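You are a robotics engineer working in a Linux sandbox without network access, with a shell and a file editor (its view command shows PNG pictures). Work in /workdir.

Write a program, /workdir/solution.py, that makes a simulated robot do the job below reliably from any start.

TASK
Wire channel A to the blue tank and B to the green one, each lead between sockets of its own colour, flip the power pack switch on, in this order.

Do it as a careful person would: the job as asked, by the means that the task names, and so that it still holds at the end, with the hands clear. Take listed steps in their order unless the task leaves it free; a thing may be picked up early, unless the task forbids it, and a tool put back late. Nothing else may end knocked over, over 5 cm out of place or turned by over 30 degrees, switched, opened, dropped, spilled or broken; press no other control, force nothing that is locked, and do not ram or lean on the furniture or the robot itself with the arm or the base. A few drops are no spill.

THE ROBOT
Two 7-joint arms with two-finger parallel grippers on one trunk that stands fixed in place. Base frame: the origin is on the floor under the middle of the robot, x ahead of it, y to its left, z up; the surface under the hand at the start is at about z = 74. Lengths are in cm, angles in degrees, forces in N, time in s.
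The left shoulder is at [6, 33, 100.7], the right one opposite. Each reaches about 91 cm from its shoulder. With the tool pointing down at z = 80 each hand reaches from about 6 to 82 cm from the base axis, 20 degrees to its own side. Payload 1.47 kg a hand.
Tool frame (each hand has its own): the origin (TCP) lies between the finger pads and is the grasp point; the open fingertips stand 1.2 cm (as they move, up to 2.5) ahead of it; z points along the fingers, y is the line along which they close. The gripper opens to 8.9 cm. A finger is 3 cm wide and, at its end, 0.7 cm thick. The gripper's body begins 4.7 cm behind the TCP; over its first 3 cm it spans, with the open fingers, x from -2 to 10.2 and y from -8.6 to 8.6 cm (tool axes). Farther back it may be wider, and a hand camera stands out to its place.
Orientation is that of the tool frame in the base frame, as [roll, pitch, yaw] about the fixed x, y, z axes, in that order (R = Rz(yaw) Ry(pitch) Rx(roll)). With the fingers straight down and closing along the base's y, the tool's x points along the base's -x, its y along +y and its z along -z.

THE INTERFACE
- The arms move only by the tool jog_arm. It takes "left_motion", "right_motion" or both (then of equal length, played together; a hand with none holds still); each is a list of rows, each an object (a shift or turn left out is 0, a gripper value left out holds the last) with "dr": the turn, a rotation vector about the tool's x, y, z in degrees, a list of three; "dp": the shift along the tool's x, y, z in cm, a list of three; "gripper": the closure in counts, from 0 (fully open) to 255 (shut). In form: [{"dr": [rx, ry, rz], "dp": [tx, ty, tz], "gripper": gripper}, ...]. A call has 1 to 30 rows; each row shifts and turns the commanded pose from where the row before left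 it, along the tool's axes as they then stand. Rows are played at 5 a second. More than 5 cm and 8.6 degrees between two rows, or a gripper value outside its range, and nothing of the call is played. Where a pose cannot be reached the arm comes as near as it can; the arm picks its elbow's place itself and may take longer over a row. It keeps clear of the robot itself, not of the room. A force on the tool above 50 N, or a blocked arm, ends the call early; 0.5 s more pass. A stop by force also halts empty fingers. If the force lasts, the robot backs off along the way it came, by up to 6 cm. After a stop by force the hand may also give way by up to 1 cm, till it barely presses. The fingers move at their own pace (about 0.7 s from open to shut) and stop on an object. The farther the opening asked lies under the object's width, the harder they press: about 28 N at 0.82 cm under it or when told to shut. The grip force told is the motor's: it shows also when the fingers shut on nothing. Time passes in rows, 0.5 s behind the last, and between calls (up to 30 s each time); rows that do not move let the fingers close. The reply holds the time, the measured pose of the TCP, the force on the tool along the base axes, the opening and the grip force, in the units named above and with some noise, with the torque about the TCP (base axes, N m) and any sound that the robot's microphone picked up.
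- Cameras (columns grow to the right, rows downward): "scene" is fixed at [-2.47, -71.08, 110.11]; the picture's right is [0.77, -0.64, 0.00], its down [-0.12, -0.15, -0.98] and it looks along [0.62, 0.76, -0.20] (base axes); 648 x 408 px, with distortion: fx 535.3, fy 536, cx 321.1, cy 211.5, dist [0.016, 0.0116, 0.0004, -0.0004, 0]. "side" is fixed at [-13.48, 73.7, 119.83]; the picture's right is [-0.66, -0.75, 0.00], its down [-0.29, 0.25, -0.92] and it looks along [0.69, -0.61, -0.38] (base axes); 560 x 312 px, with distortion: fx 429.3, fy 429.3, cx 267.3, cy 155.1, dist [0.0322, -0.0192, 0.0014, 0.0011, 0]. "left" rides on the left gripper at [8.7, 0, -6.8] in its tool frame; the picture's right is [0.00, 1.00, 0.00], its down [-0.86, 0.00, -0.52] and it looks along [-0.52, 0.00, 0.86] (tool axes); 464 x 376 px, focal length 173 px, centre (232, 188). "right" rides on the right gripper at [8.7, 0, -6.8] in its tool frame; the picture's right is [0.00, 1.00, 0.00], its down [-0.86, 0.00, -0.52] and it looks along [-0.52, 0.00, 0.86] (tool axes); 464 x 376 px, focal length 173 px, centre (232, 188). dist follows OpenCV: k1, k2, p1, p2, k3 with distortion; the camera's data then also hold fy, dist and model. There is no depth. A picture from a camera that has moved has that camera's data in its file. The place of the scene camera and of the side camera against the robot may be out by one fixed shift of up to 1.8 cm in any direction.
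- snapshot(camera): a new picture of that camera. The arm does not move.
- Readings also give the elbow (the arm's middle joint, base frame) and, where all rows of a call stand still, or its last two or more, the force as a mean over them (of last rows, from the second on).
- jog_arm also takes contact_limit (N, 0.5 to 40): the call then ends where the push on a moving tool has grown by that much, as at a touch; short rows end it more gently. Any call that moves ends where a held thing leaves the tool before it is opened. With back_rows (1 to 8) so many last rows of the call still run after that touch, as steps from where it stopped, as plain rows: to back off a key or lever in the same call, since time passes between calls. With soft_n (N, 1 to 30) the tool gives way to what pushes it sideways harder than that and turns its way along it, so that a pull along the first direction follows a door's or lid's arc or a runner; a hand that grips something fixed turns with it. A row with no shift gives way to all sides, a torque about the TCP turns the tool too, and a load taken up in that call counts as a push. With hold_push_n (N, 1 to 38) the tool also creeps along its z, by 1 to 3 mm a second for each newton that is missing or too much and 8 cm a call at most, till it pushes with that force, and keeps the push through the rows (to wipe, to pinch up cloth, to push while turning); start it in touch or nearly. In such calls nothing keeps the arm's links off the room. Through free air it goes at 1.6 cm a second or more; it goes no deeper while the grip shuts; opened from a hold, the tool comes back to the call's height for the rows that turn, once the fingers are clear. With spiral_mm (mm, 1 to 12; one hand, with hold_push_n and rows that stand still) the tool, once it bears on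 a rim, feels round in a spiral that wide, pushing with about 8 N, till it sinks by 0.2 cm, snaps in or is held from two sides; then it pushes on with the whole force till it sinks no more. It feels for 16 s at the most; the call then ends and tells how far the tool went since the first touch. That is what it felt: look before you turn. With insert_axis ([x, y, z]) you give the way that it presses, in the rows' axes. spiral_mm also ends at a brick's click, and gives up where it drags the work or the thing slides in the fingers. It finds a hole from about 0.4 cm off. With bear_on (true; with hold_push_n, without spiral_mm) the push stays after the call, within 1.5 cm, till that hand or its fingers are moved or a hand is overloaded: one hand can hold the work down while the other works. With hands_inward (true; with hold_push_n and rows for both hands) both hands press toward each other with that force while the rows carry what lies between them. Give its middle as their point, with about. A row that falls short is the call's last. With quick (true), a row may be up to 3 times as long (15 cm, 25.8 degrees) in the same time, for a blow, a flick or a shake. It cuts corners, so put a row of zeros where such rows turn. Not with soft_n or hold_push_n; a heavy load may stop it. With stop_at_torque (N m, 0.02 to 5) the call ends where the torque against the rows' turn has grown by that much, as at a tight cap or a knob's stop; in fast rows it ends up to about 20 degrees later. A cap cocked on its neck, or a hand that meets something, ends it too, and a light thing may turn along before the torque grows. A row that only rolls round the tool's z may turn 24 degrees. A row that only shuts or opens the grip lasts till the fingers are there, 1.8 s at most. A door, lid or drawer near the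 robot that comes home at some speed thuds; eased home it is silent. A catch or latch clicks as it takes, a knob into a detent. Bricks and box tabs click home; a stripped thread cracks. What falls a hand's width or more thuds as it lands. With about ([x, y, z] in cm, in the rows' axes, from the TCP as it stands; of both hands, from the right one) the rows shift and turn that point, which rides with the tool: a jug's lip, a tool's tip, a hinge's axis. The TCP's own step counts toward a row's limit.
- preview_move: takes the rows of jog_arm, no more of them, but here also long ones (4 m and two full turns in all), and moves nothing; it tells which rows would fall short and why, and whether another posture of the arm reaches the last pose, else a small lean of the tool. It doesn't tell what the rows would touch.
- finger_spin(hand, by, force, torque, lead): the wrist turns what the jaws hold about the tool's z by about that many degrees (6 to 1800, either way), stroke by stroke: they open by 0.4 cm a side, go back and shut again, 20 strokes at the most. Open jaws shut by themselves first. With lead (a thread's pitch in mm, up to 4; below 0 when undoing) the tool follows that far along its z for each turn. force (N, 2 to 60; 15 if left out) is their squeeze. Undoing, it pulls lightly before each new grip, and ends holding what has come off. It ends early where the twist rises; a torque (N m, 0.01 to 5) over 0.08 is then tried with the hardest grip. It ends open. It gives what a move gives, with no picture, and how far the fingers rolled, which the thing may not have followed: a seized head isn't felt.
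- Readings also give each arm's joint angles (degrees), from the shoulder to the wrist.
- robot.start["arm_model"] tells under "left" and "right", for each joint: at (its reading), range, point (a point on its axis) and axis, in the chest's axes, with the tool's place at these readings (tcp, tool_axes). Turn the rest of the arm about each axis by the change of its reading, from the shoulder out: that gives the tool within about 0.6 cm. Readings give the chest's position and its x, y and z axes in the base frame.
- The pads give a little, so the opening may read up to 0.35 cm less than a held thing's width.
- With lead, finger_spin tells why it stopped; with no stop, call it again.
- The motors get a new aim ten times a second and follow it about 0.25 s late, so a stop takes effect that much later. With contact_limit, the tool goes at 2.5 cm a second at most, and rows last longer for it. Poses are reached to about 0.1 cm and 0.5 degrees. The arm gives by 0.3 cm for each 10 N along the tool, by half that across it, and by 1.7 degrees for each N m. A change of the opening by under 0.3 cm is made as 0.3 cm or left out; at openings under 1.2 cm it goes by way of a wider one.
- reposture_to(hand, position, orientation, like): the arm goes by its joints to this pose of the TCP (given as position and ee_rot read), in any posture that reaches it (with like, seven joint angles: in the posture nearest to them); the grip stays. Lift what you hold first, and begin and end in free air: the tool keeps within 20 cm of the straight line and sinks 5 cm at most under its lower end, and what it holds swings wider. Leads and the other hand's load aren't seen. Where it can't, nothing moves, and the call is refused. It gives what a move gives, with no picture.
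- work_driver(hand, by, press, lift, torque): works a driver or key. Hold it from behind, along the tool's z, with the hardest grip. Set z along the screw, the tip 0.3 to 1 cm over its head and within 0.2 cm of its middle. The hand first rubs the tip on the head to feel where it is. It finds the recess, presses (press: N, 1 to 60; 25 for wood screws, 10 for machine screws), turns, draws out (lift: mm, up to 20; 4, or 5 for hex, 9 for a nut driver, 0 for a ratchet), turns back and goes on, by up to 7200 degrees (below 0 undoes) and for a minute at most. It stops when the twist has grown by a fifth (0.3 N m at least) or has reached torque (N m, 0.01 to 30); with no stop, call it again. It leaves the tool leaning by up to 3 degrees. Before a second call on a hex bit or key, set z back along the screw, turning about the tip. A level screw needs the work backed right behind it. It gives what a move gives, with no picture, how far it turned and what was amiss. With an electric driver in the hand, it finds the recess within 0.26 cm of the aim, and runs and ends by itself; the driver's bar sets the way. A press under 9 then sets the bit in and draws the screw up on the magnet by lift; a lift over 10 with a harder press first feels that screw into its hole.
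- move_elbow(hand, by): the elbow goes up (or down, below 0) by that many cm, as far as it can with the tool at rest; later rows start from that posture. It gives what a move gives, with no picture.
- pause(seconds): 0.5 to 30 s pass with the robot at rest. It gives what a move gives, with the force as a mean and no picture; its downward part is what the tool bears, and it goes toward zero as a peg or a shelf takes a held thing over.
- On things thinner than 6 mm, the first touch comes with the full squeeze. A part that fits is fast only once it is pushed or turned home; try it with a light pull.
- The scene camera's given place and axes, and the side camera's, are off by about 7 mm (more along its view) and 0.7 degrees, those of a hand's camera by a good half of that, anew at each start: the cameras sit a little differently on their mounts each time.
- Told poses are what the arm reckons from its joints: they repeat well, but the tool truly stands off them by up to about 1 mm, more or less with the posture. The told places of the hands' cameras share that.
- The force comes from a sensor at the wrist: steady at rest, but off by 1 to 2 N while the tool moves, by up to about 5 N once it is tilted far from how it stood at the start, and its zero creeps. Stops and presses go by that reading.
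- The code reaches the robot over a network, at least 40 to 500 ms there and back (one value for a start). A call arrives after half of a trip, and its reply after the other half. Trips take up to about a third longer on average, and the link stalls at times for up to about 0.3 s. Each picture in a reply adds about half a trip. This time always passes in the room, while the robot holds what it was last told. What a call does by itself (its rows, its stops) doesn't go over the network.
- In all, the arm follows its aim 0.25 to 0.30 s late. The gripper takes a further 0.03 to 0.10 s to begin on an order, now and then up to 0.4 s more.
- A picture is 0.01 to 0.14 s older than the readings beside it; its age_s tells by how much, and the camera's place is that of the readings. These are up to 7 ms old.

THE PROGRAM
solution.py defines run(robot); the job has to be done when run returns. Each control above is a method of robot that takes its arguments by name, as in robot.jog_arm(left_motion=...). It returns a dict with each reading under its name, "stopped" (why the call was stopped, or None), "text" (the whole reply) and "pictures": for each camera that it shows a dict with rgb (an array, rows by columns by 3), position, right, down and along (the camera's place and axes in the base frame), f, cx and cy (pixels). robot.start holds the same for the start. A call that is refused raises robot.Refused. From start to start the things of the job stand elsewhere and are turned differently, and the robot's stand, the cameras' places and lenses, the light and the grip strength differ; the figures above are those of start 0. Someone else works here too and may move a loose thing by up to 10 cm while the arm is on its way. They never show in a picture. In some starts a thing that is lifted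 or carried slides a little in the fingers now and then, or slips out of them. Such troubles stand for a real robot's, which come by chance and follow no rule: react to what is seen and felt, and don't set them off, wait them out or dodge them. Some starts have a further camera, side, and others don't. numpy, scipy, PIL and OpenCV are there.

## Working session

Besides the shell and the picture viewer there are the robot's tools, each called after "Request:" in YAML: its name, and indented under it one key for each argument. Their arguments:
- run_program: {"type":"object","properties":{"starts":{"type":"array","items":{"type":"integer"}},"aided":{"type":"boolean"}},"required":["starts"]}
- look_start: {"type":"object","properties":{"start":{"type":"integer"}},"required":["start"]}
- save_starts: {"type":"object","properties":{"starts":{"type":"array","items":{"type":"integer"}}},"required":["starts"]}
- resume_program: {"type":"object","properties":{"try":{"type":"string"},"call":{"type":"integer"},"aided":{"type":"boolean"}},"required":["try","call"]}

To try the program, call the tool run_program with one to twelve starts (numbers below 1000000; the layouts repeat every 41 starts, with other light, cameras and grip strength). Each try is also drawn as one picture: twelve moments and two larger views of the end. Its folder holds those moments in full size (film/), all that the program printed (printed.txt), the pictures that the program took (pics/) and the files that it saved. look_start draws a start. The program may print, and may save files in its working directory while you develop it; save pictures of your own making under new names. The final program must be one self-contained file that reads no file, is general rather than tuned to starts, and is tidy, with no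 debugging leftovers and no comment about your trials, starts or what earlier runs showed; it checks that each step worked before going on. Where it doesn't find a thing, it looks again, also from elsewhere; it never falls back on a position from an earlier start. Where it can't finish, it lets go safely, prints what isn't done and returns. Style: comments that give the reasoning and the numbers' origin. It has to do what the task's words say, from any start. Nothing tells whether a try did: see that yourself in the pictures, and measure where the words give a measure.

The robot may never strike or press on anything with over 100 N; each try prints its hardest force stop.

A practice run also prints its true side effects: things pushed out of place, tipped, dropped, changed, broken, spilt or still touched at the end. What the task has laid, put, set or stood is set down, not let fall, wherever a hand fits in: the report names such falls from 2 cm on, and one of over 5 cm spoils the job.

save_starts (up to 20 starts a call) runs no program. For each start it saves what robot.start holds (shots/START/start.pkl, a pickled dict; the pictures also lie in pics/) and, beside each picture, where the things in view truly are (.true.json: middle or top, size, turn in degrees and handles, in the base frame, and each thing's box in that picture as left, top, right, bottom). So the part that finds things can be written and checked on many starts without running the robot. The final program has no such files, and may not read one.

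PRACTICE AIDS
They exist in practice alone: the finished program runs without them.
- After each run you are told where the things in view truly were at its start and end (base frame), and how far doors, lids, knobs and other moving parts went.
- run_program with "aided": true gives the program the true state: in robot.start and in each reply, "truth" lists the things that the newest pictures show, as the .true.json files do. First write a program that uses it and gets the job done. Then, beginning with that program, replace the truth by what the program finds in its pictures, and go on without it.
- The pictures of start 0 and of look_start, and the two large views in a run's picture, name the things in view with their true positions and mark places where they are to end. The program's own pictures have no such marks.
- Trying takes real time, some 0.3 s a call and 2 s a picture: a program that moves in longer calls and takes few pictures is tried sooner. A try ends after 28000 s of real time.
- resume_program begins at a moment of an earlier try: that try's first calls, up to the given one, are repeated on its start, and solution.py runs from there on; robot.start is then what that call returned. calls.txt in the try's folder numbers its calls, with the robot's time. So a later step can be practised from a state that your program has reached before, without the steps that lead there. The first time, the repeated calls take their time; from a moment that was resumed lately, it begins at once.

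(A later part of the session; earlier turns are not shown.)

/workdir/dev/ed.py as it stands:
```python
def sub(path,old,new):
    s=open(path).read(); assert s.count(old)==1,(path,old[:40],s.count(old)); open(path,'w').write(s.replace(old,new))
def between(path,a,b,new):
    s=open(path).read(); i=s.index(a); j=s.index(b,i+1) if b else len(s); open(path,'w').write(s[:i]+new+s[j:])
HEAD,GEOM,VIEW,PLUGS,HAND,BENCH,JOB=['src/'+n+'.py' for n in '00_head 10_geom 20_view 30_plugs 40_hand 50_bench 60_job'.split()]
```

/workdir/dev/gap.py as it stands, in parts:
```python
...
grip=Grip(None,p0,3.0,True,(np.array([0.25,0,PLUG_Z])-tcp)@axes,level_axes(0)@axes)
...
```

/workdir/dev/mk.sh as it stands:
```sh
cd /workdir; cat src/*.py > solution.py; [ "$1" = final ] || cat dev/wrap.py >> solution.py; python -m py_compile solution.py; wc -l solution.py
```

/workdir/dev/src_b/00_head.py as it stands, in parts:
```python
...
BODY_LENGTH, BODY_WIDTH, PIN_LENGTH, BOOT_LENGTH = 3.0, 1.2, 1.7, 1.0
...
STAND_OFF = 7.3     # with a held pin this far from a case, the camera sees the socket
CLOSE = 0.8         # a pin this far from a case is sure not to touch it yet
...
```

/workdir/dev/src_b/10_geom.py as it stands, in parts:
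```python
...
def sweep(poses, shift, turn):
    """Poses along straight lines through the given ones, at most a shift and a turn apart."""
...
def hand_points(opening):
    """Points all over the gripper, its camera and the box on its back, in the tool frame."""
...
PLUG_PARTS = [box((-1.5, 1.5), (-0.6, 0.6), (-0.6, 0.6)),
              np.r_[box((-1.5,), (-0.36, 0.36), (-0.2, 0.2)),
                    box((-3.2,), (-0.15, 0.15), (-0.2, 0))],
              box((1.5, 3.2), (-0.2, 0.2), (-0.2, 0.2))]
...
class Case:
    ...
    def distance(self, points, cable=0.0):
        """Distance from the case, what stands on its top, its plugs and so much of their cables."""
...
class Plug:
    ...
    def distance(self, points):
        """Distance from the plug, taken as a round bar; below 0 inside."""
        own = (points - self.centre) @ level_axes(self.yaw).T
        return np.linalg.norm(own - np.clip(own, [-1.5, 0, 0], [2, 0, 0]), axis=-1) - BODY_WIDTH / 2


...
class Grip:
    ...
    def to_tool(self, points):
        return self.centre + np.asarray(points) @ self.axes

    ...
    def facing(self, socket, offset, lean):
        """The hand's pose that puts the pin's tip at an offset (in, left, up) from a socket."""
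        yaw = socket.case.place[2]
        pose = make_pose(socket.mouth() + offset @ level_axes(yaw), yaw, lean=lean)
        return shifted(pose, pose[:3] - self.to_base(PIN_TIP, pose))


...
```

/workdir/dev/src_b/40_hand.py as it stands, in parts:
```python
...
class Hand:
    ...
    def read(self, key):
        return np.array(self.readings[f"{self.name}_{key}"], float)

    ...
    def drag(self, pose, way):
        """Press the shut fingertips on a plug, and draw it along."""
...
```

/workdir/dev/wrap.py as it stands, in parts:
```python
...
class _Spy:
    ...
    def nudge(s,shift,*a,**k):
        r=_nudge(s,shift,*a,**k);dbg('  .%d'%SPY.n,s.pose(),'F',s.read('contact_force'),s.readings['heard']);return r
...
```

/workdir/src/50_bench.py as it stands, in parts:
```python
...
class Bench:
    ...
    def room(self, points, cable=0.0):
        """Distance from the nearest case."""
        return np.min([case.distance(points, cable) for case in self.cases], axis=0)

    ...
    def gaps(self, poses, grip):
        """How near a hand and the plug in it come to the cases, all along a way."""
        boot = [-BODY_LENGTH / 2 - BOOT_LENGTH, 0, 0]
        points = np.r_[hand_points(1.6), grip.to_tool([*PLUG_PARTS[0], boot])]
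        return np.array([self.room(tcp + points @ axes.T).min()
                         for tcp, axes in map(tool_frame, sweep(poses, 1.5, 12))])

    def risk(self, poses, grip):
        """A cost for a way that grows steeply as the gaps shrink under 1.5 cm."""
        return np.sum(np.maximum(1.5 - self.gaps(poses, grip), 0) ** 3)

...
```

```bash
cd /workdir; cat src/50_bench.py
```

```text
# ---------------------------------------------------------------- what is known of the bench

class Bench:
    """The places of the things, kept up to date by looking, and the plans that follow from them."""

    def __init__(self):
        self.pack = Case("pack", (18.0, 21.0, 9.2))
        self.pack.sockets = [Socket(self.pack, *socket) for socket in PACK_SOCKETS]
        self.tanks = [Case(name, (12.2, 21.4, 9.4)) for name in ("blue", "green")]
        for tank in self.tanks:
            tank.sockets = [Socket(tank, tank.name, *socket) for socket in TANK_SOCKETS]
        self.cases = [self.pack] + self.tanks
        self.edge = None        # x of the bench's near edge
        self.loose = []         # the plugs that are in no socket
        self.tops = []          # the latest views of the bench, newest first
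        self.drags = []         # the poses from which a drag was tried, so that none is repeated

    def find_cases(self, views, cases):
        """Place these cases anew. Tells whether all of them were found."""
        places = [find_pack(views) if case is self.pack else find_tank(case, views)
                  for case in cases]
        for case, place in zip(cases, places):
            if place is not None:
                case.place = place
        return all(place is not None for place in places)

    def top_view(self, view, grip=None):
        """The bench in a view, less what the cases, their plugs and a held plug hide."""
        solids = [case.corners(margin=0.3) for case in self.cases]
        solids += [socket.seated().to_base(1.4 * PLUG_PARTS[0])
                   for case in self.cases for socket in case.sockets if socket.plug]
        solids += [view.tcp + grip.to_tool(1.4 * part) @ view.axes.T for part in PLUG_PARTS if grip]
        eye = view.eye()
        top = TopView(view, np.r_[eye[:2], PLUG_Z], min(1.6 * (eye[2] - TABLE), 45), solids,
                      self.edge + 0.3)
        self.tops = [top] + self.tops[:11]
        return top

    def observe(self, hand, grip=None):
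        """Look from where the hand is, past any plug in it. Returns the loose plugs seen."""
        lying = [plug for plug in self.loose if not (grip and plug is grip.plug)]
        return follow(lying, self.top_view(hand.look(), grip))

    def would_fence_in(self, view, grip, socket):
        """Whether a view shows a plug on the bench that this held one would stand over."""
        top = self.top_view(view, grip)
        # From so low, a cable in the air looks thick enough to score up to 0.8.
        return any(plug.score > 0.82 and socket.overhangs(plug)
                   for colour in top.paint for plug in top.plugs(colour))

    def clutter(self, points, fresh=1):
        """1 where a cable lay at the last sight or in one of so many fresh views, or if unseen."""
        taken = np.ones(points.shape[:-1])
        for top in reversed(self.tops):
            taken = np.where(top.at(top.shown, points), top.at(top.cables, points), taken)
        return np.max([taken, *(top.at(top.cables, points) for top in self.tops[:fresh])], axis=0)

    def room(self, points, cable=0.0):
        """Distance from the nearest case."""
        return np.min([case.distance(points, cable) for case in self.cases], axis=0)

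    def clearance(self, pose, opening, plug):
        """How near a hand comes to anything but this plug, on its way down to a pose."""
        tcp, axes = tool_frame(pose)
        points = tcp + hand_points(opening) @ axes.T
        return min([self.room(np.r_[points, points + 3 * UP], STIFF).min()]
                   + [other.distance(points).min() for other in self.loose if other is not plug])

    def plan_order(self, joints):
        """Joints in the order that lays leads over the fewest loose plugs, the tank's first.

        The plugs lie before the pack, where mostly a lead from the pack comes near them.
        Other things being equal, a plug near a case goes before a lead can fence it in.
        """
        def cost(order):
            return sum(np.clip(5.5 - leeway(plug, [plug.centre], order)[0], 0, 1)
                       - turn * self.room(plug.centre) / 100
                       for turn, (plug, _) in enumerate(order))

        return min((sorted(order, key=lambda joint: joint[1].case is self.pack)
                    for order in permutations(joints)), key=cost)

    def plan_grip(self, plug, fresh):
        """The best grip on a plug that touches nothing else, or None."""
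        # Jaws that shut on a cable right beside the plug squeeze it under, and lift it too.
        flanks = box(np.arange(-1.5, 1.6, 0.12), (-1.1, -0.9, 0.9, 1.1), (0,))
        flanked = self.clutter(plug.to_base(flanks)).mean() > 0.06      # shade gives under 0.04
        options = []
        for opening, along in product((3.0, 2.0), (-0.25, 1.0, 2.0, 3.2, -1.8, -3.2)):
            # Where the fingers come down and shut, less the plug's own shadow.
            sides = np.arange(1.3, opening / 2 + 1.0, 0.12)
            swept = box(along + np.arange(-1.7, 1.8, 0.12), np.r_[sides, -sides], (0,))
            cables = self.clutter(plug.to_base(swept), fresh).mean()
            gap = 0.42 if flanked or cables > 0.02 else 0.12    # over a cable, or over the bench
            for tilt, lean in product((TILT, 0, 20, 30), (0, 10, -10, 16, -16)):
                slope, roll = np.sin(np.radians([tilt, abs(lean)]))
                height = gap + FINGER_HALF * slope + (opening / 2 + 0.75) * roll
                # How far the higher finger reaches down the plug's side, where it does most.
                bite = BODY_WIDTH - height - 0.6 * roll + min(along + 1.1, 1.1) * slope
                tips = plug.to_base([along, 0, height - BODY_WIDTH / 2])
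                pose = make_pose(tips, plug.yaw, tilt, lean)
                square = (along, tilt, lean, gap) == (-0.25, TILT, 0, 0.12)
                cost = 4 * cables + abs(along) / 10 + tilt / 200 - opening / 50 - bite - square
                if bite > 0.2:
                    options.append((cost, Grip(plug, pose, opening, square)))
        options.sort(key=lambda option: option[0])
        return next((grip for _, grip in options
                     if self.clearance(grip.pose, grip.opening, plug) > 0.45), None)

    def plan_drag(self, plug):
        """The pose with the flat of the shut fingertips on a plug that leaves the most room."""
        options = []
        # The tips hold a plug only a little better than the bench does: at 10 degrees they slip.
        for along, offset, yaw, tilt in product((0, -1, 1), (0, -0.7, 0.7, -1.4, 1.4),
                                                range(0, 360, 20), (0, -4, 4)):
            tips = plug.to_base([along, 0, BODY_WIDTH / 2]) + offset * ahead(yaw)
            pose = make_pose(tips, yaw, tilt)
            tried = sum(np.linalg.norm(tips - old[:3]) < 0.8 for old in self.drags)
            awkward = (abs(along) + abs(offset) + abs(tilt) / 2) / 12
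            options.append((tried / 2 + awkward - min(self.clearance(pose, 0.0, plug), 0.8), pose))
        self.drags.append(min(options, key=lambda option: option[0])[1])
        return self.drags[-1]

    def plan_tow(self, plug):
        """A pose for gripping a plug's cable at the first place where it lies free, or None."""
        sides = np.arange(1.1, 2.4, 0.12)
        swept = box(np.arange(-1.7, 1.8, 0.12), np.r_[sides, -sides], (0,))
        for (point, yaw), turn in product(self.tops[0].trace(plug), (0, 180)):
            pose = raised(make_pose(point, yaw + turn, 0), CABLE_GRIP)
            if (self.clutter(point + swept @ level_axes(yaw)).mean() < 0.02
                    and self.clearance(pose, 3.0, plug) > 0.45):
                return pose
        return None

    def way_out(self, plug, pose, towed):
        """The hand's shift from a pose that brings a dragged or towed plug into the open."""
        rope = towed * (pose[:3] - plug.centre) * [1, 1, 0]

        def gain(way):
            # A towed plug trails behind the hand.
            shift = (rope + way) * (1 - np.linalg.norm(rope) / np.linalg.norm(rope + way))
            spot = plug.centre + shift
            gaps = [other.distance(spot) for other in self.loose if other is not plug]
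            gaps.append(plug.centre[0] + min(shift[0], (rope + way)[0]) - self.edge)
            swept = plane(plug.centre, ahead(plug.yaw), shift,
                          np.arange(-1.5, 3.2, 0.1), np.arange(0.1, 1.5, 0.02))
            clear = [self.clearance(shifted(pose, way / parts), 0.0, plug) for parts in (1, 2, 4)]
            return (np.minimum(gaps, 6).sum() + min(self.room(spot + 4 * UP, STIFF), 9)
                    + 4 * min(*clear, 0.8) - 40 * self.clutter(swept).mean())

        ways = [(9 if towed else 5) * ahead(yaw) for yaw in range(0, 360, 20)]
        return max((way for way in ways if way @ rope >= 0), key=gain)

    def free_spot(self, grip, near, yaw, joints):
        """A bare place for a plug near a point, with room for the hand, clear of coming leads."""
        plug, line = grip.plug, np.arange(-20, 21)
        spots = box(near[0] + line, near[1] + line, (PLUG_Z,))
        spots = spots[spots[:, 0] > min(self.edge + 5, near[0] + 15)]
        patch = box(np.arange(-4, 4.6, 0.25), np.arange(-3.25, 3.3, 0.25), (0,)) @ level_axes(yaw)
        room = self.room(spots + 4 * UP, STIFF / 2)
        lacks = [3.5 - other.distance(spots + along * ahead(yaw))
                 for other in self.loose if other is not plug for along in (-10, -6, -2.5, 2.5)]
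        partner, clear = plug.partner, leeway(plug, spots, joints)
        lacks += [6.5 - clear, 10 * (6 - room), (11 - room) / 2,
                  np.linalg.norm(spots - partner.centre, axis=1) - 1.8 * HALF_LEAD]
        if not grip.square:     # the jaws may also hold another lead, which sticks out ahead
            lacks += [(self.edge + 10 - spots[:, 0]) / 4]
        if partner in self.loose:
            # Laid across each other, a lead's ends get twisted together. So the plug keeps
            # to its own side, and leaves room for the other end if that has to follow.
            side = ahead(partner.yaw + 90)
            side *= np.sign((plug.centre - partner.centre) @ side)
            lacks += [3.5 - (spots - partner.centre) @ side,
                      (11 * in_the_way(partner, joints) - clear) / 2]
        # A lead that pulled is caught, as round a case's foot, some 15 cm off in that direction.
        lacks += [4 * (np.linalg.norm((spots - place - 15 * pull)[:, :2], axis=1) - 11)
                  for place, pull in grip.tugs]
        # In cm of detour: a cable across the patch counts 15, each cm that is lacking 10.
        cost = (300 * self.clutter(spots[:, None] + patch).mean(1)
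                + 10 * np.maximum(lacks, 0).sum(0) + np.linalg.norm((spots - near)[:, :2], axis=1))
        return spots[cost.argmin()]

    def gaps(self, poses, grip):
        """How near a hand and the plug in it come to the cases, all along a way."""
        boot = [-BODY_LENGTH / 2 - BOOT_LENGTH, 0, 0]
        points = np.r_[hand_points(1.6), grip.to_tool([*PLUG_PARTS[0], boot])]
        return np.array([self.room(tcp + points @ axes.T).min()
                         for tcp, axes in map(tool_frame, sweep(poses, 1.5, 12))])

    def risk(self, poses, grip):
        """A cost for a way that grows steeply as the gaps shrink under 1.5 cm."""
        return np.sum(np.maximum(1.5 - self.gaps(poses, grip), 0) ** 3)

    def plan_route(self, grip, start, goal):
        """Poses that carry a plug to a goal low over the bench, bending away from the cases."""
        start, end = raised(start, max(start[2], CARRY)), raised(goal, max(goal[2], CARRY))

        def route(back):
            bends = [shifted(pose, [-back, 0, 0]) for pose in (start, end) if back]
            return [start, *bends, end]

        back = min((0, 2, 4, 7, 10, 14), key=lambda back: back / 50 + self.risk(route(back), grip))
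        return route(back) + [goal]

    def plan_approach(self, grip, socket):
        """The offset from which to look at a socket and go toward it, and the hand's lean.

        Where another case or its plugs are in the way, the hand comes in higher or from
        the side, and rolls about the pin, which is round. A socket that needs no look is
        approached from nearer by, which spares a caught lead 4 cm.
        """
        def cost(option):
            offset, lean = option
            way = [grip.facing(socket, stage, lean) for stage in (offset, [-CLOSE, 0, offset[2]])]
            way += [grip.facing(socket, [-CLOSE, 0, 0], lean + roll) for roll in (TWIST, -TWIST)]
            return self.risk(way, grip) + abs(offset[1]) / 30 + offset[2] / 8 + abs(lean) / 60

        back = STAND_OFF - 4 * socket.sighted
        offsets = box((-back,), (0, 2.5, -2.5, 5, -5, 7.5, -7.5), (0.5, 2.2))
        return min(product(offsets, (0, 15, -15, 30, -30)), key=cost)
```

```bash
cd /workdir; cat src/60_job.py; cat dev/wrap.py dev/sum.py dev/s.sh dev/ed.py dev/gap.py
```

```text
# ---------------------------------------------------------------- the job

class Job:
    def __init__(self, robot):
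        readings = dict(robot.start)
        self.hands = [Hand(robot, readings, name) for name in ("left", "right")]
        self.bench = Bench()
        self.leads = {}         # for each colour, the left and the right lead's two plugs

    # ------------------------------------------------------------ looking

    def survey(self):
        """Calibrate the cameras; find the cases, the bench's edge and the four leads."""
        bench, views = self.bench, []

        def look_from(x, y, z, yaw, tilt, middle=0.0):
            for hand in self.hands:
                hand.travel(make_pose([x, middle + y * hand.side, z], yaw * hand.side, tilt))
                views.append(hand.look())

        for hand in self.hands:
            views.append(hand.look())
            hand.camera.search_mount(views[-1].rgb)
            calibrate(hand.camera, views[-1:])
        # With the camera toward the robot, a hand looks at the cases' fronts.
        for x, y, z in ((50, 20, 96), (58, 28, 98), (42, 16, 100), (44, 34, 104)):
            look_from(x, y, z, -180, -15)
            if bench.find_cases(views[-2:], [case for case in bench.cases if case.place is None]):
                break
        else:
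            raise Trouble("the power pack and both tanks were not found")
        x, middle, _ = bench.pack.place
        look_from(x - 14, 24, 92, -120, TILT, middle)
        for hand in self.hands:
            calibrate(hand.camera, [v for v in views if v.camera is hand.camera], bench.cases)

        limit = min(case.corners()[:, 0].min() for case in bench.cases) - 5
        for back, y in ((20, 22), (10, 32), (24, 34), (12, 20)):
            bench.edge = bench.edge or find_edge(views[:2], limit) or find_edge(views[-2:], limit)
            if bench.edge:
                tops = [bench.top_view(view) for view in views[-6:]]
                plugs = {colour: count_plugs(tops, colour)[:4] for colour in ("black", "red")}
                bench.loose = plugs["black"] + plugs["red"]
                if len(bench.loose) == 8:
                    self.leads = {colour: pair_up(plugs[colour]) for colour in plugs}
                    return
            look_from(x - back, y, 94, -90, 25, middle)
        raise Trouble("the four leads were not found")

    @staticmethod
    def face(hand, case, back, left):
        """Look at a case's front from above, with the fingers so far before it and to its left."""
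        hand.travel(make_pose(case.to_base([-back, left, HIGH]), case.place[2]))
        return hand.look()

    def find_case_again(self, hand, case):
        """Look afresh for a case that is not where it was."""
        hand.rise()
        hand.grip(WIDE)
        for back, left in ((10, 0), (18, 8), (18, -8), (4, 0)):
            hand.travel(make_pose(case.to_base([-back, left, 96]), 180, -15))
            view = hand.look()
            if self.bench.find_cases([view], [case]):
                any(align(view, socket) for socket in case.sockets if not socket.plug)
                return
        raise Trouble(f"the {case.name} case was not found again")

    def look_at(self, hand, plug, forward=-5, left=0, turn=0, up=0):
        """Look from above a plug's last place. Returns the loose plugs seen.

        With the fingers 5 cm back, the camera is nearly plumb over the plug.
        """
        tips = plug.to_base([forward, left, 0])
        hand.travel(raised(make_pose(tips, plug.yaw + turn), HIGH + up))
        return self.bench.observe(hand)

    def review(self, hand, plugs):
        """See where these plugs lie now: a lead that was moved has dragged plugs about."""
        seen = []
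        for plug in plugs:
            if plug not in seen:
                seen += self.look_at(hand, plug)

    def find_plug(self, hand, plug):
        """Look for a plug where it was last seen, then from round about."""
        looks = ((-5, 0, 0, 0), (3, 0, 0, 4), (0, 0, 60, 8), (8, 0, 0, 14),
                 (-10, 10, -40, 14), (-10, -10, 40, 14), (-22, 0, 0, 14))
        for _ in range(4):
            for look in looks:
                if plug in self.look_at(hand, plug, *look):
                    return
                plug.missed += not self.bench.tops[0].shows(plug)      # a hidden place counts too
            if not self.haul_in(hand, plug):
                break
        raise Trouble(f"a {plug.colour} plug was not found again")

    def haul_in(self, hand, plug):
        """Draw in a cable that runs over the bench's edge, in case this lost plug hangs on it."""
        bench = self.bench
        pose = find_overhang(bench.tops[:7], plug, bench.edge)
        if pose is not None and hand.travel(raised(shifted(pose, -5 * ahead(pose[3])))):
            bench.observe(hand)
            pose = find_overhang(bench.tops[:1], plug, bench.edge)
        if pose is None or not hand.travel(raised(pose)):
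            return False
        hand.pinch(pose)
        # Drawn upward, the plug rides over the edge instead of hooking under it.
        lifted = raised(pose, CARRY)
        hand.move(lifted, shifted(lifted, -10 * ahead(pose[3])), contact_limit=TUG)
        hand.move(raised(hand.pose(), PLUG_Z), contact_limit=TUG)
        hand.release(3.0)
        plug.adopt(Plug(plug.colour, np.r_[pose[:2], PLUG_Z], pose[3]))
        return True

    def confirm(self, hand, plug, pose):
        """Look again from just over a grip, to a millimetre. Tells whether the plug is there."""
        first, above = replace(plug), shifted(pose, 5 * UP)
        if not (hand.travel(raised(above)) and hand.move(above)):
            return False
        seen = plug in self.bench.observe(hand)
        # From here a lid may hide the plug, or its top mirror a lamp: a good first look stands.
        if first.score > max(seen * plug.score + 0.12, 0.75):
            plug.adopt(first)
            return True
        return seen and np.linalg.norm(plug.centre - first.centre) < 2

    # ------------------------------------------------------------ handling plugs

    def take(self, hand, plug, square=False):
        """Take a plug off the bench. Returns the grip, or None if the hand is still empty.

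        A plug that allows no grip, or no square one if that is asked for, is only dislodged.
        """
        bench = self.bench
        hand.rise()
        hand.grip(3.0)
        self.find_plug(hand, plug)
        grip = bench.plan_grip(plug, 1)
        if grip is None or (square and not grip.square):
            self.dislodge(hand, plug)
            return None
        if not (self.confirm(hand, plug, grip.pose) and (grip := bench.plan_grip(plug, 2))):
            return None
        hand.grip(grip.opening)
        if hand.lower(grip.pose):
            hand.grip(0)
            if hand.read("opening") > BODY_WIDTH + 0.15:    # a cable lies alongside: shut over it
                hand.grip(grip.opening)
                hand.nudge(0.3 * UP)
                hand.grip(0)
        if not hand.holds():
            hand.grip(3.0)
            self.find_plug(hand, plug)
            if plug.distance(grip.pose[:3]) < 1.5:      # lying there, it would be missed again
                self.dislodge(hand, plug)
            return None
        tcp, axes = hand.frame()
        grip.pose, grip.axes = hand.pose(), level_axes(hand.pose()[3]) @ axes
        grip.centre = (plug.centre - tcp) @ axes * [1, 0, 1]    # the jaws centre and align it
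        grip.square &= abs(hand.read("opening") - BODY_WIDTH) < 0.1     # wider: a cable is held too
        hand.nudge(0.3 * UP)        # off the bench, so that guarded moves start unloaded
        if grip.centre[0] > 1.2:    # held behind a cable that crosses it: draw it out from under
            hand.nudge(-4 * ahead(plug.yaw), contact_limit=TUG)
        return grip

    def dislodge(self, hand, plug):
        """Get a plug that the jaws can't get round into the open, in two ways by turns."""
        pose = self.bench.plan_drag(plug)
        out_of_reach = self.bench.clearance(pose, 0.0, plug) < 0
        towed = (out_of_reach or plug.dragged) and self.tow(hand, plug)
        if not towed:
            hand.drag(pose, self.bench.way_out(plug, pose, towed=False))
        plug.dragged = not towed

    def tow(self, hand, plug):
        """Draw a plug along by its cable. Tells whether the jaws got the cable."""
        self.look_at(hand, plug, forward=-14)       # so that the fingers hide none of the cable
        pose = self.bench.plan_tow(plug)
        if pose is None or not hand.travel(raised(pose)):
            return False
        way = self.bench.way_out(plug, pose, towed=True)
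        held = hand.pinch(pose)
        if held:
            hand.nudge(0.3 * UP)
            hand.nudge(way, contact_limit=TUG)
        hand.release(3.0)
        return held

    def carry(self, hand, grip, goal):
        """Carry a plug, stopping if its lead catches. Tells whether it arrived in the hand."""
        route = self.bench.plan_route(grip, hand.pose(), goal)
        if hand.holds() and hand.move(*route, contact_limit=TUG):
            return hand.holds()
        grip.tugs.append((grip.to_base([0, 0, 0], hand.pose()), hand.pull()))
        grip.plug.caught |= hand.holds()
        return False

    def set_down(self, hand, grip, joints=()):
        """Lay a held plug on a bare place, or where the hand is if it can't get there."""
        plug = grip.plug
        # Left turned against a caught lead, the plug would come to lie on its own cable.
        yaw = (grip.pose if plug.caught else hand.pose())[3]
        pose = np.r_[grip.pose[:3] + 0.1 * UP, yaw, grip.pose[4:]]
        spot = grip.to_base([0, 0, 0], hand.pose())
        # Carrying the plug drags its lead about, so the place is looked at again from above it.
        arrived = False
        for _ in range(5):
            near, spot = spot, self.bench.free_spot(grip, spot, yaw, joints)
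            pose[:2] += (spot - grip.to_base([0, 0, 0], pose))[:2]
            if not hand.holds() or (arrived and np.linalg.norm(spot - near) < 1.5):
                break
            # Coming down forward, the plug lands ahead of its own cable.
            arrived = self.carry(hand, grip, raised(shifted(pose, -3 * ahead(yaw)), CARRY))
            self.bench.observe(hand, grip)
        if not arrived:
            pose = raised(hand.pose(), pose[2])
        if hand.holds():
            hand.move(pose, contact_limit=TUG)
        plug.centre = np.r_[grip.to_base([0, 0, 0], hand.pose())[:2], PLUG_Z]
        plug.yaw, plug.missed = hand.pose()[3], 1       # its lead may still throw it aside
        hand.release(grip.opening)

    def aim(self, hand, grip, socket):
        """Carry a held plug to just before a socket, and see exactly where both are.

        Tells whether the plug is ready to go in; None if the case may have been moved.
        """
        for _ in range(2):      # held back by the lead, the hand looks from there and cuts short
            offset, lean = self.bench.plan_approach(grip, socket)
            arrived = self.carry(hand, grip, grip.facing(socket, offset, lean))
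            if not hand.holds():
                return False
            view = hand.look()
            socket.sighted = socket.sighted or align(view, socket)
            if arrived or not socket.sighted:
                break
        if not (arrived and socket.sighted):
            return None
        # The lead in hand may have swept another plug under the socket.
        if socket.delays < 2 and self.bench.would_fence_in(view, grip, socket):
            socket.delays += 1
            return False
        if not hand.move(grip.facing(socket, [-CLOSE, 0, offset[2]], lean), contact_limit=TUG):
            return False
        slide = slide_in_hand(view, grip)
        if slide > 0.15:        # a cable on the bench may have looked like more of the plug
            slide = min(slide, slide_in_hand(hand.look(), grip))
        if abs(slide) > 0.35:
            return False
        grip.centre = grip.to_tool([slide, 0, 0])
        return hand.holds()

    def plug_in(self, hand, grip, socket):
        """One try at getting a held plug home in a socket. It ends with an empty hand."""
        plug = grip.plug
        ready = grip.square and self.aim(hand, grip, socket)
        if ready and Insertion(hand, grip, socket).run():
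            hand.release(2.2)
            socket.plug, plug.centre, plug.yaw = plug, socket.seated().centre, socket.case.place[2]
            self.bench.loose.remove(plug)
            self.check(hand, [socket])
            return
        # A fresh grip from the flat bench puts a crooked or shifted plug right.
        self.set_down(hand, grip)
        if ready is None:
            self.find_case_again(hand, socket.case)
        if grip.square:     # where a look with the plug in hand may fail, the empty hand looks
            socket.sighted = ((ready is None or plug.caught)
                              and align(self.face(hand, socket.case, 16, socket.left), socket))

    def check(self, hand, sockets):
        """Look at plugs in one case from above; one that is not home counts as loose again."""
        case = sockets[0].case
        middle = np.mean([socket.left for socket in sockets])
        for back, left in ((11, 0), (15, 3), (13, -3)):
            view = self.face(hand, case, back, middle + left)
            sockets = [socket for socket in sockets if not is_seated(view, socket)]
            if not sockets:
                return
            self.find_case_again(hand, case)
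        for socket in sockets:
            plug, socket.plug = socket.plug, None
            plug.centre, plug.yaw = case.to_base([-5, socket.left, PLUG_Z]), case.place[2]
            self.bench.loose.append(plug)

    def make_way(self, hand, joints):
        """Move the plugs that the first joint's lead would lie on to where none of them will."""
        for plug in sorted(self.bench.loose, key=lambda plug: -self.bench.room(plug.centre)):
            for _ in range(3):
                if in_the_way(plug, joints):
                    grip = self.take(hand, plug)
                    if grip:
                        self.set_down(hand, grip, joints)

    def fill(self, hand, plug, socket):
        """Get a plug home, unless another one turns out to need moving first.

        A plug that lies badly is lifted aside, or every third time dislodged.
        """
        awkward, delays = 0, socket.delays
        for _ in range(15):
            grip = self.take(hand, plug, square=awkward % 3 == 2)
            awkward = 0 if grip and grip.square else awkward + 1
            if grip:
                self.plug_in(hand, grip, socket)
            if socket.plug or socket.delays > delays:
                return
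        raise Trouble(f"the {socket.colour} plug would not go home at {socket.name}")

    # ------------------------------------------------------------ the steps

    def wire(self, channel, tank):
        """Join a channel to a tank with the two leads on the tank's side, by the hand there."""
        side = int(tank.place[1] < self.bench.pack.place[1])
        hand = self.hands[side]
        self.hands[1 - side].park()
        outlets = [socket for socket in self.bench.pack.sockets if socket.name == channel]
        joints = []
        for colour, leads in self.leads.items():
            # Taken to the tank, the end nearer the robot leaves the other one where it lies;
            # the far end would lever it toward the bench's edge.
            joints += zip(leads[side], [s for s in tank.sockets + outlets if s.colour == colour])
        for _ in range(3):
            while rest := [joint for joint in joints if not joint[1].plug]:
                self.review(hand, [plug for plug, _ in rest])
                rest = self.bench.plan_order(rest)
                self.make_way(hand, rest)
                self.fill(hand, *rest[0])
            self.check(hand, outlets)
            self.check(hand, tank.sockets)
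            if all(socket.plug for _, socket in joints):
                return
        raise Trouble("a plug keeps coming out")

    def switch_on(self):
        """Press the rocker's rear end, marked I, down with the heel of the shut fingertips."""
        pack, tilt = self.bench.pack, 25
        hand = min(self.hands, key=lambda hand: abs(hand.pose()[1] - pack.place[1]))
        heel = FINGER_HALF * np.array([np.cos(np.radians(tilt)), 0, np.sin(np.radians(tilt))])
        for _ in range(3):
            hand.grip(0)
            pose = make_pose(pack.to_base(heel + [ROCKER_BACK + 1.2, 0, ROCKER_Z + 1]),
                             pack.place[2], tilt)
            if hand.travel(raised(pose, HIGH + 1)) and hand.move(pose, contact_limit=5):
                zero, clicked = hand.read("contact_force"), False
                for _ in range(15):
                    going = hand.nudge(-0.2 * UP)
                    clicked = "click" in hand.readings["heard"]
                    if clicked or not going or (hand.read("contact_force") - zero)[2] > 38:
                        break
                # That end stands 0.35 cm over the rocker's middle when off, under it when on.
                down = hand.pose()[2] - heel[2] < ROCKER_Z + 0.15
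                hand.move(raised(pose, HIGH + 1))
                if clicked and down:
                    return
            self.find_case_again(hand, pack)
        raise Trouble("the rocker did not click over")

    def let_go(self):
        """Lay down whatever a hand still holds, and take both hands away."""
        for hand in self.hands:
            with suppress(hand.robot.Refused):
                if hand.holds():
                    hand.move(raised(hand.pose(), PLUG_Z), contact_limit=TUG)
                hand.grip(3.0)
                hand.park()


def run(robot):
    job = Job(robot)
    blue, green = job.bench.tanks
    steps = [("finding the things", job.survey),
             ("wiring channel A to the blue tank", lambda: job.wire("A", blue)),
             ("wiring channel B to the green tank", lambda: job.wire("B", green)),
             ("switching the power pack on", job.switch_on)]
    try:
        while steps:
            steps[0][1]()
            print("Done:", steps.pop(0)[0])
    except (Trouble, robot.Refused) as trouble:
        print(f"Stopped: {trouble}. Not done:", ", ".join(name for name, _ in steps))
    job.let_go()

# ---- dev wrapper
import pickle as _pk, time as _tm, traceback as _tb, builtins as _bi
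np.set_printoptions(precision=2,suppress=True,linewidth=220)
def dbg(*a):
    with open('dbg.txt','a') as f: _bi.print(*a,file=f)
class _Spy:
    def __init__(s,r): s._r=r; s.start=r.start; s.Refused=r.Refused; s.log=[]; s.last=dict(r.start); s.n=0; s.t0=_tm.time()
    def __getattr__(s,name):
        def f(**k):
            L=getattr(s._r,name)(**k); s.n+=1
            who='/'.join(x.name for x in _tb.extract_stack()[-6:-1] if x.name not in('play','look','run','_run','<listcomp>','<module>','main','g'))
            if name=='snapshot':
                c=k['camera'];d={a:v for a,v in s.last.items() if a not in('pictures','text','arm_model')}
                d.update({a:v for a,v in L.items() if a!='pictures'});d['pic']=L['pictures'][c];d['cam']=c;d['tag']=who.split('/')[-1]
                s.log.append(d);dbg('#%d'%s.n,'SNAP',len(s.log)-1,c,who)
            elif name!='preview_move':
                s.last.update(L);h=k.get('hand') or ('left' if 'left_motion' in k else 'right')
                if not (who.split('/')[-1] in('nudge','step') and not L['stopped']): dbg('#%d'%s.n,'t%.0f/%.0f'%(L['time_s'],_tm.time()-s.t0),name[:3],h[0],who,L[h+'_position'],L[h+'_ee_rot'],'F',L[h+'_contact_force'],'op',L[h+'_opening'],np.round(L[h+'_joint angles']).astype(int),L['stopped'] or '',L.get('heard',''))
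            return L
        return f
_run=run
def run(robot):
    global SPY
    SPY=_Spy(robot)
    try: _run(SPY)
    except Exception: dbg(_tb.format_exc()); raise
    finally: _pk.dump(SPY.log,open('log.pkl','wb'))
def _sh(x):
    if isinstance(x,Plug): return f'<{x.colour} {x.centre[:2].round(2)} {x.yaw:.0f}>'
    if isinstance(x,Socket): return f'<{x.name} {x.colour} {x.case.place}>'
    if isinstance(x,Case): return f'<{x.name} {x.place}>'
    if isinstance(x,Grip): return f'<grip {x.pose} {x.opening} {x.square} {x.centre}>'
    if isinstance(x,(list,tuple)): return '['+' '.join(filter(None,map(_sh,x)))+']'
    if isinstance(x,(float,np.floating)): return '%.2f'%x
    if x is None or isinstance(x,(bool,np.bool_,str,int,np.ndarray)): return str(x)
    return ''
def _trace(owner,name,pre=False):
    f=globals()[name] if owner is None else getattr(owner,name)
    def g(*a,**k):
        if pre: dbg('>>',name,_sh(a))
        r=f(*a,**k);dbg('==',name,'' if pre else _sh(a),'->',_sh(r));return r
    if owner is None: globals()[name]=g
    else: setattr(owner,name,g)
if 'Job' in globals():
    for _n in('take','set_down','tow','find_case_again','fill','make_way'):_trace(Job,_n,True)
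    for _o,_n in((None,'is_seated'),(Bench,'observe'),(Bench,'plan_grip'),(Bench,'plan_drag'),(Bench,'plan_tow'),(Bench,'way_out'),(Bench,'would_fence_in'),(Bench,'free_spot'),(Bench,'plan_approach'),(Bench,'plan_route'),(Bench,'find_cases'),(None,'align'),(None,'slide_in_hand'),(Bench,'plan_order'),(None,'pair_up'),(None,'find_edge')):_trace(_o,_n)
    _trace(Hand,'drag',True);_trace(Insertion,'run',True);_trace(Insertion,'draw_out')
    _nudge=Hand.nudge
    def nudge(s,shift,*a,**k):
        r=_nudge(s,shift,*a,**k);dbg('  .%d'%SPY.n,s.pose(),'F',s.read('contact_force'),s.readings['heard']);return r
    Hand.nudge=nudge
    _step=Insertion.step
    def step(s,inward,dip=0.,twisting=False):
        f=_tb.sys._getframe(1); f=f.f_back if f.f_code.co_name=='press' else f
        _step(s,inward,dip,twisting);dbg('  .%d'%SPY.n,f.f_code.co_name,'pin',s.pin,'F',s.load.round(1),'M',s.bind.round(0),s.hand.pose()[3:].round(1),'g',s.hand.read('grip_force'),'in %.2f'%inward,np.r_[dip,twisting],s.hand.readings['heard'])
    Insertion.step=step
    _look=Hand.look
    def look(s):
        v=_look(s)
        if s.holds():
            for t in SPY.log[-1].get('truth') or []:
                if 'plug' in t['name'] and np.linalg.norm(t['centre']-s.pose()[:3])<3: dbg('   true in hand',(t['centre']-.35*ahead(s.pose()[3])-v.tcp)@v.axes,t['tilt'])
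        return v
    Hand.look=look
import sys,re,glob
for run in sorted(sum((glob.glob('/workdir/runs/'+a+'*') if '_' not in a else ['/workdir/runs/'+a] for a in sys.argv[1:]),[])):
    out=[];pl=0;last=''
    for l in open(run+'/dbg.txt'):
        n=re.match(r'#(\d+) t(\S+)',l)
        if n:last=n.group(1);tt=n.group(2)
        if l.startswith('>> make_way'): out.append('\n #%s '%last)
        elif l.startswith('>> fill'): out.append(re.search(r'> <(\w+ \w+)',l).group(1).upper()+':')
        elif l.startswith('== take'):
            m=re.search(r'grip \[(.*?)\] (\S+) (\w+)',l)
            out.append('take-' if not m else 'T' if m.group(3)=='True' else 't(l%.0f,t%.0f,z%.1f)'%tuple(float(m.group(1).split()[i]) for i in(4,5,2)))
        elif re.match('>> (set_down|drag|tow|find_case_again|untangle|switch_on)',l): out.append(l.split()[1]+'#'+last)
        elif l.startswith('== align') and 'False' in l: out.append('align-')
        elif l.startswith('== is_seated') and 'False' in l: out.append('seated-')
        elif l.startswith('== would_fence') and l.strip().endswith('True'): out.append('FENCE')
        elif l.startswith('== slide'): out.append('s'+l.split()[-1])
        elif ' pin ' in l:
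            v=[list(map(float,x.split())) for x in re.findall(r'\[(.*?)\]',l)[:5]];w=l.split()[1]
            if w=='enter':
                pl=v[1][0];rock=0
                if v[0][0]<.28 and v[1][0]<-6.5: out.append('miss')
                if v[4][0]: out.append('wedge')
            if w=='draw_out' and v[1][0]>4: out.append('STUCK')
            if w=='push':
                if v[4][1]: rock+=1;end=v
                if 'snap' in l: out.append('{p%.0f r%d d%.2f t%.0f}'%(-pl,rock,v[0][0],v[3][2]))
            if w=='draw_out' and rock: out.append('FAIL(r%d d%.2f F%.0f t%.0f)'%(rock,end[0][0],-end[1][0],end[3][2]))
        elif l.startswith('== hooks') and 'True' in l: out.append('hooked')
        elif n:
            rest=l.rsplit(']',1)[1].strip() if l.count(']')==4 else l.split(']',4)[4].strip()
            if rest: out.append('<#%s %s %s>'%(last,'/'.join(x for x in l.split()[4].split('/')[-3:] if x not in('move','plug_in')),rest[:22]))
            if l.split()[2]=='rep': out.append('REPOSTURE#'+last)
        elif 'Error' in l or 'click' in l: out.append(l.strip()[-60:])
    print(run.split('/')[-1],'t',tt,' '.join(out));print('  ',open(run+'/printed.txt').read().strip().split('\n')[-1])
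python dev/sum.py "$@" | sed -E 's/\[p[^]]* ok\]/OK/g; s/<#[0-9]+ drag.nudge.nudge stopped in row [0-9] [^>]*>//g; s/stopped in row/stop/g' | grep -vE '^ #[0-9]+  [A-Z]+ [A-Z]+: T s[-0-9.]+ OK( $|.*click)' | grep -v "Done: switching" | cut -c1-520
def sub(path,old,new):
    s=open(path).read(); assert s.count(old)==1,(path,old[:40],s.count(old)); open(path,'w').write(s.replace(old,new))
def between(path,a,b,new):
    s=open(path).read(); i=s.index(a); j=s.index(b,i+1) if b else len(s); open(path,'w').write(s[:i]+new+s[j:])
HEAD,GEOM,VIEW,PLUGS,HAND,BENCH,JOB=['src/'+n+'.py' for n in '00_head 10_geom 20_view 30_plugs 40_hand 50_bench 60_job'.split()]
exec(open('/workdir/dev/lib.py').read())
import re
P={}
for run in sorted(glob.glob('runs/0[2-9][0-9]_*')):
    try: T=open(run+'/dbg.txt').read()
    except: continue
    d={}
    for n,v in re.findall(r'>> fill.*> <(\w+) \w+ \[(.*?)\]',T): d.setdefault({'A':'pack','B':'pack'}.get(n,n),np.array(v.split(),float))
    if len(d)==3: P[int(run.split('start')[1])%41]=d
p0=make_pose([0,0,TABLE+0.38],0); tcp,axes=tool_frame(p0)
grip=Grip(None,p0,3.0,True,(np.array([0.25,0,PLUG_Z])-tcp)@axes,level_axes(0)@axes)
out=[]
for k,d in sorted(P.items()):
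    b=Bench()
    for c in b.cases: c.place=d[c.name]
    for s in b.tanks[0].sockets+b.pack.sockets[:2]+b.tanks[1].sockets[::-1]+b.pack.sockets[2:]:
        off,lean=b.plan_approach(grip,s); g=[]
        for r in (-8,0,8):
            t,a=tool_frame(grip.facing(s,np.array([1.7,0,0]),lean+r)); pts=t+hand_points(1.2)@a.T
            g.append(min(c.distance(pts).min() for c in b.cases if c is not s.case))
        own=s.case.distance(pts[pts[:,2]>SOCKET_Z+3]).min()
        if min(g)<2.0 or lean: print(k,s.name,s.colour,off,lean,np.array(g),round(own,2))
        s.plug=True
print(len(P))
```

```bash
cd /workdir; cat > /tmp/e.py <<'EOF'
exec(open('dev/ed.py').read())
sub(BENCH,'''    def room(self, points, cable=0.0):
        """Distance from the nearest case."""
        return np.min([case.distance(points, cable) for case in self.cases], axis=0)
''','''    def room(self, points, cable=0.0, but=None):
        """Distance from the nearest case."""
        return np.min([case.distance(points, cable) for case in self.cases if case is not but], 0)
''')
between(BENCH,'    def gaps(self, poses, grip):','    def plan_route','''    def risk(self, poses, grip, but=None):
        """A cost for a way, growing steeply as a hand or its plug comes within 1.5 cm of a case."""
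        boot = [-BODY_LENGTH / 2 - BOOT_LENGTH, 0, 0]
        points = np.r_[hand_points(1.6), grip.to_tool([*PLUG_PARTS[0], boot])]
        return sum(max(1.5 - self.room(tcp + points @ axes.T, but=but).min(), 0) ** 3
                   for tcp, axes in map(tool_frame, sweep(poses, 1.5, 12)))

''')
between(BENCH,'''        def cost(option):
            offset, lean = option''','        back = STAND_OFF','''        @cache
        def cost_of_twisting(lean):
            near, home = ([grip.facing(socket, [depth, 0, 0], lean + way * TWIST) for way in (1, -1)]
                          for depth in (-CLOSE, PIN_LENGTH))
            return self.risk(near, grip) + self.risk(home, grip, but=socket.case) + abs(lean) / 60

        def cost(option):
            offset, lean = option
            way = [grip.facing(socket, stage, lean) for stage in (offset, [-CLOSE, 0, offset[2]])]
            detour = abs(offset[1]) / 30 + offset[2] / 8
            return self.risk(way, grip) + detour + cost_of_twisting(lean)

''')
EOF
python /tmp/e.py; grep -n "gaps(" src/*; sh dev/mk.sh; awk 'length>100' src/*; sed -i 's/^for k,d in sorted(P.items()):/import sys\nfor k,d in sorted(P.items()):\n    if sys.argv[1:] and str(k) not in sys.argv[1:]: continue/' dev/gap.py; time python dev/gap.py 17 21 8
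```

```text
1764 solution.py
            near, home = ([grip.facing(socket, [depth, 0, 0], lean + way * TWIST) for way in (1, -1)]
8 green black [-7.3 -7.5  0.5] 30 [2.26 2.78 2.82] 0.29
17 A black [-7.3  0.   0.5] 0 [1.57 2.57 3.68] 0.88
17 B red [-7.3  0.   0.5] -15 [3.44 2.52 1.63] 0.88
21 blue red [-7.3  0.   0.5] -15 [4.95 3.86 2.76] 0.88
31
real	0m59.049s
user	0m58.421s
sys	0m0.152s
```

```bash
cd /workdir; cat > /tmp/e.py <<'EOF'
exec(open('dev/ed.py').read())
sub(BENCH,'''            near, home = ([grip.facing(socket, [depth, 0, 0], lean + way * TWIST) for way in (1, -1)]
                          for depth in (-CLOSE, PIN_LENGTH))
''','''            near, home = ([grip.facing(socket, [depth, 0, 0], lean + roll)
                           for roll in (TWIST, -TWIST)] for depth in (-CLOSE, PIN_LENGTH))
''')
EOF
python /tmp/e.py; sh dev/mk.sh; cat > dev/s.sh <<'EOF'
python dev/sum.py "$@" | sed -E 's/<#[0-9]+ drag.nudge.nudge stopped in row [0-9] [^>]*>//g; s/stopped in row/stop/g; s/ #[0-9]+  [A-Z]+ [A-Z]+: T s[-0-9.]+ (\{[^}]*\}) *$/ \1/' | grep -v "Done: switching" | awk '{if($0 ~ /^ \{/) printf "%s",$0; else printf "\n%s",$0}' | cut -c1-700
EOF
```

```text
1764 solution.py
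```

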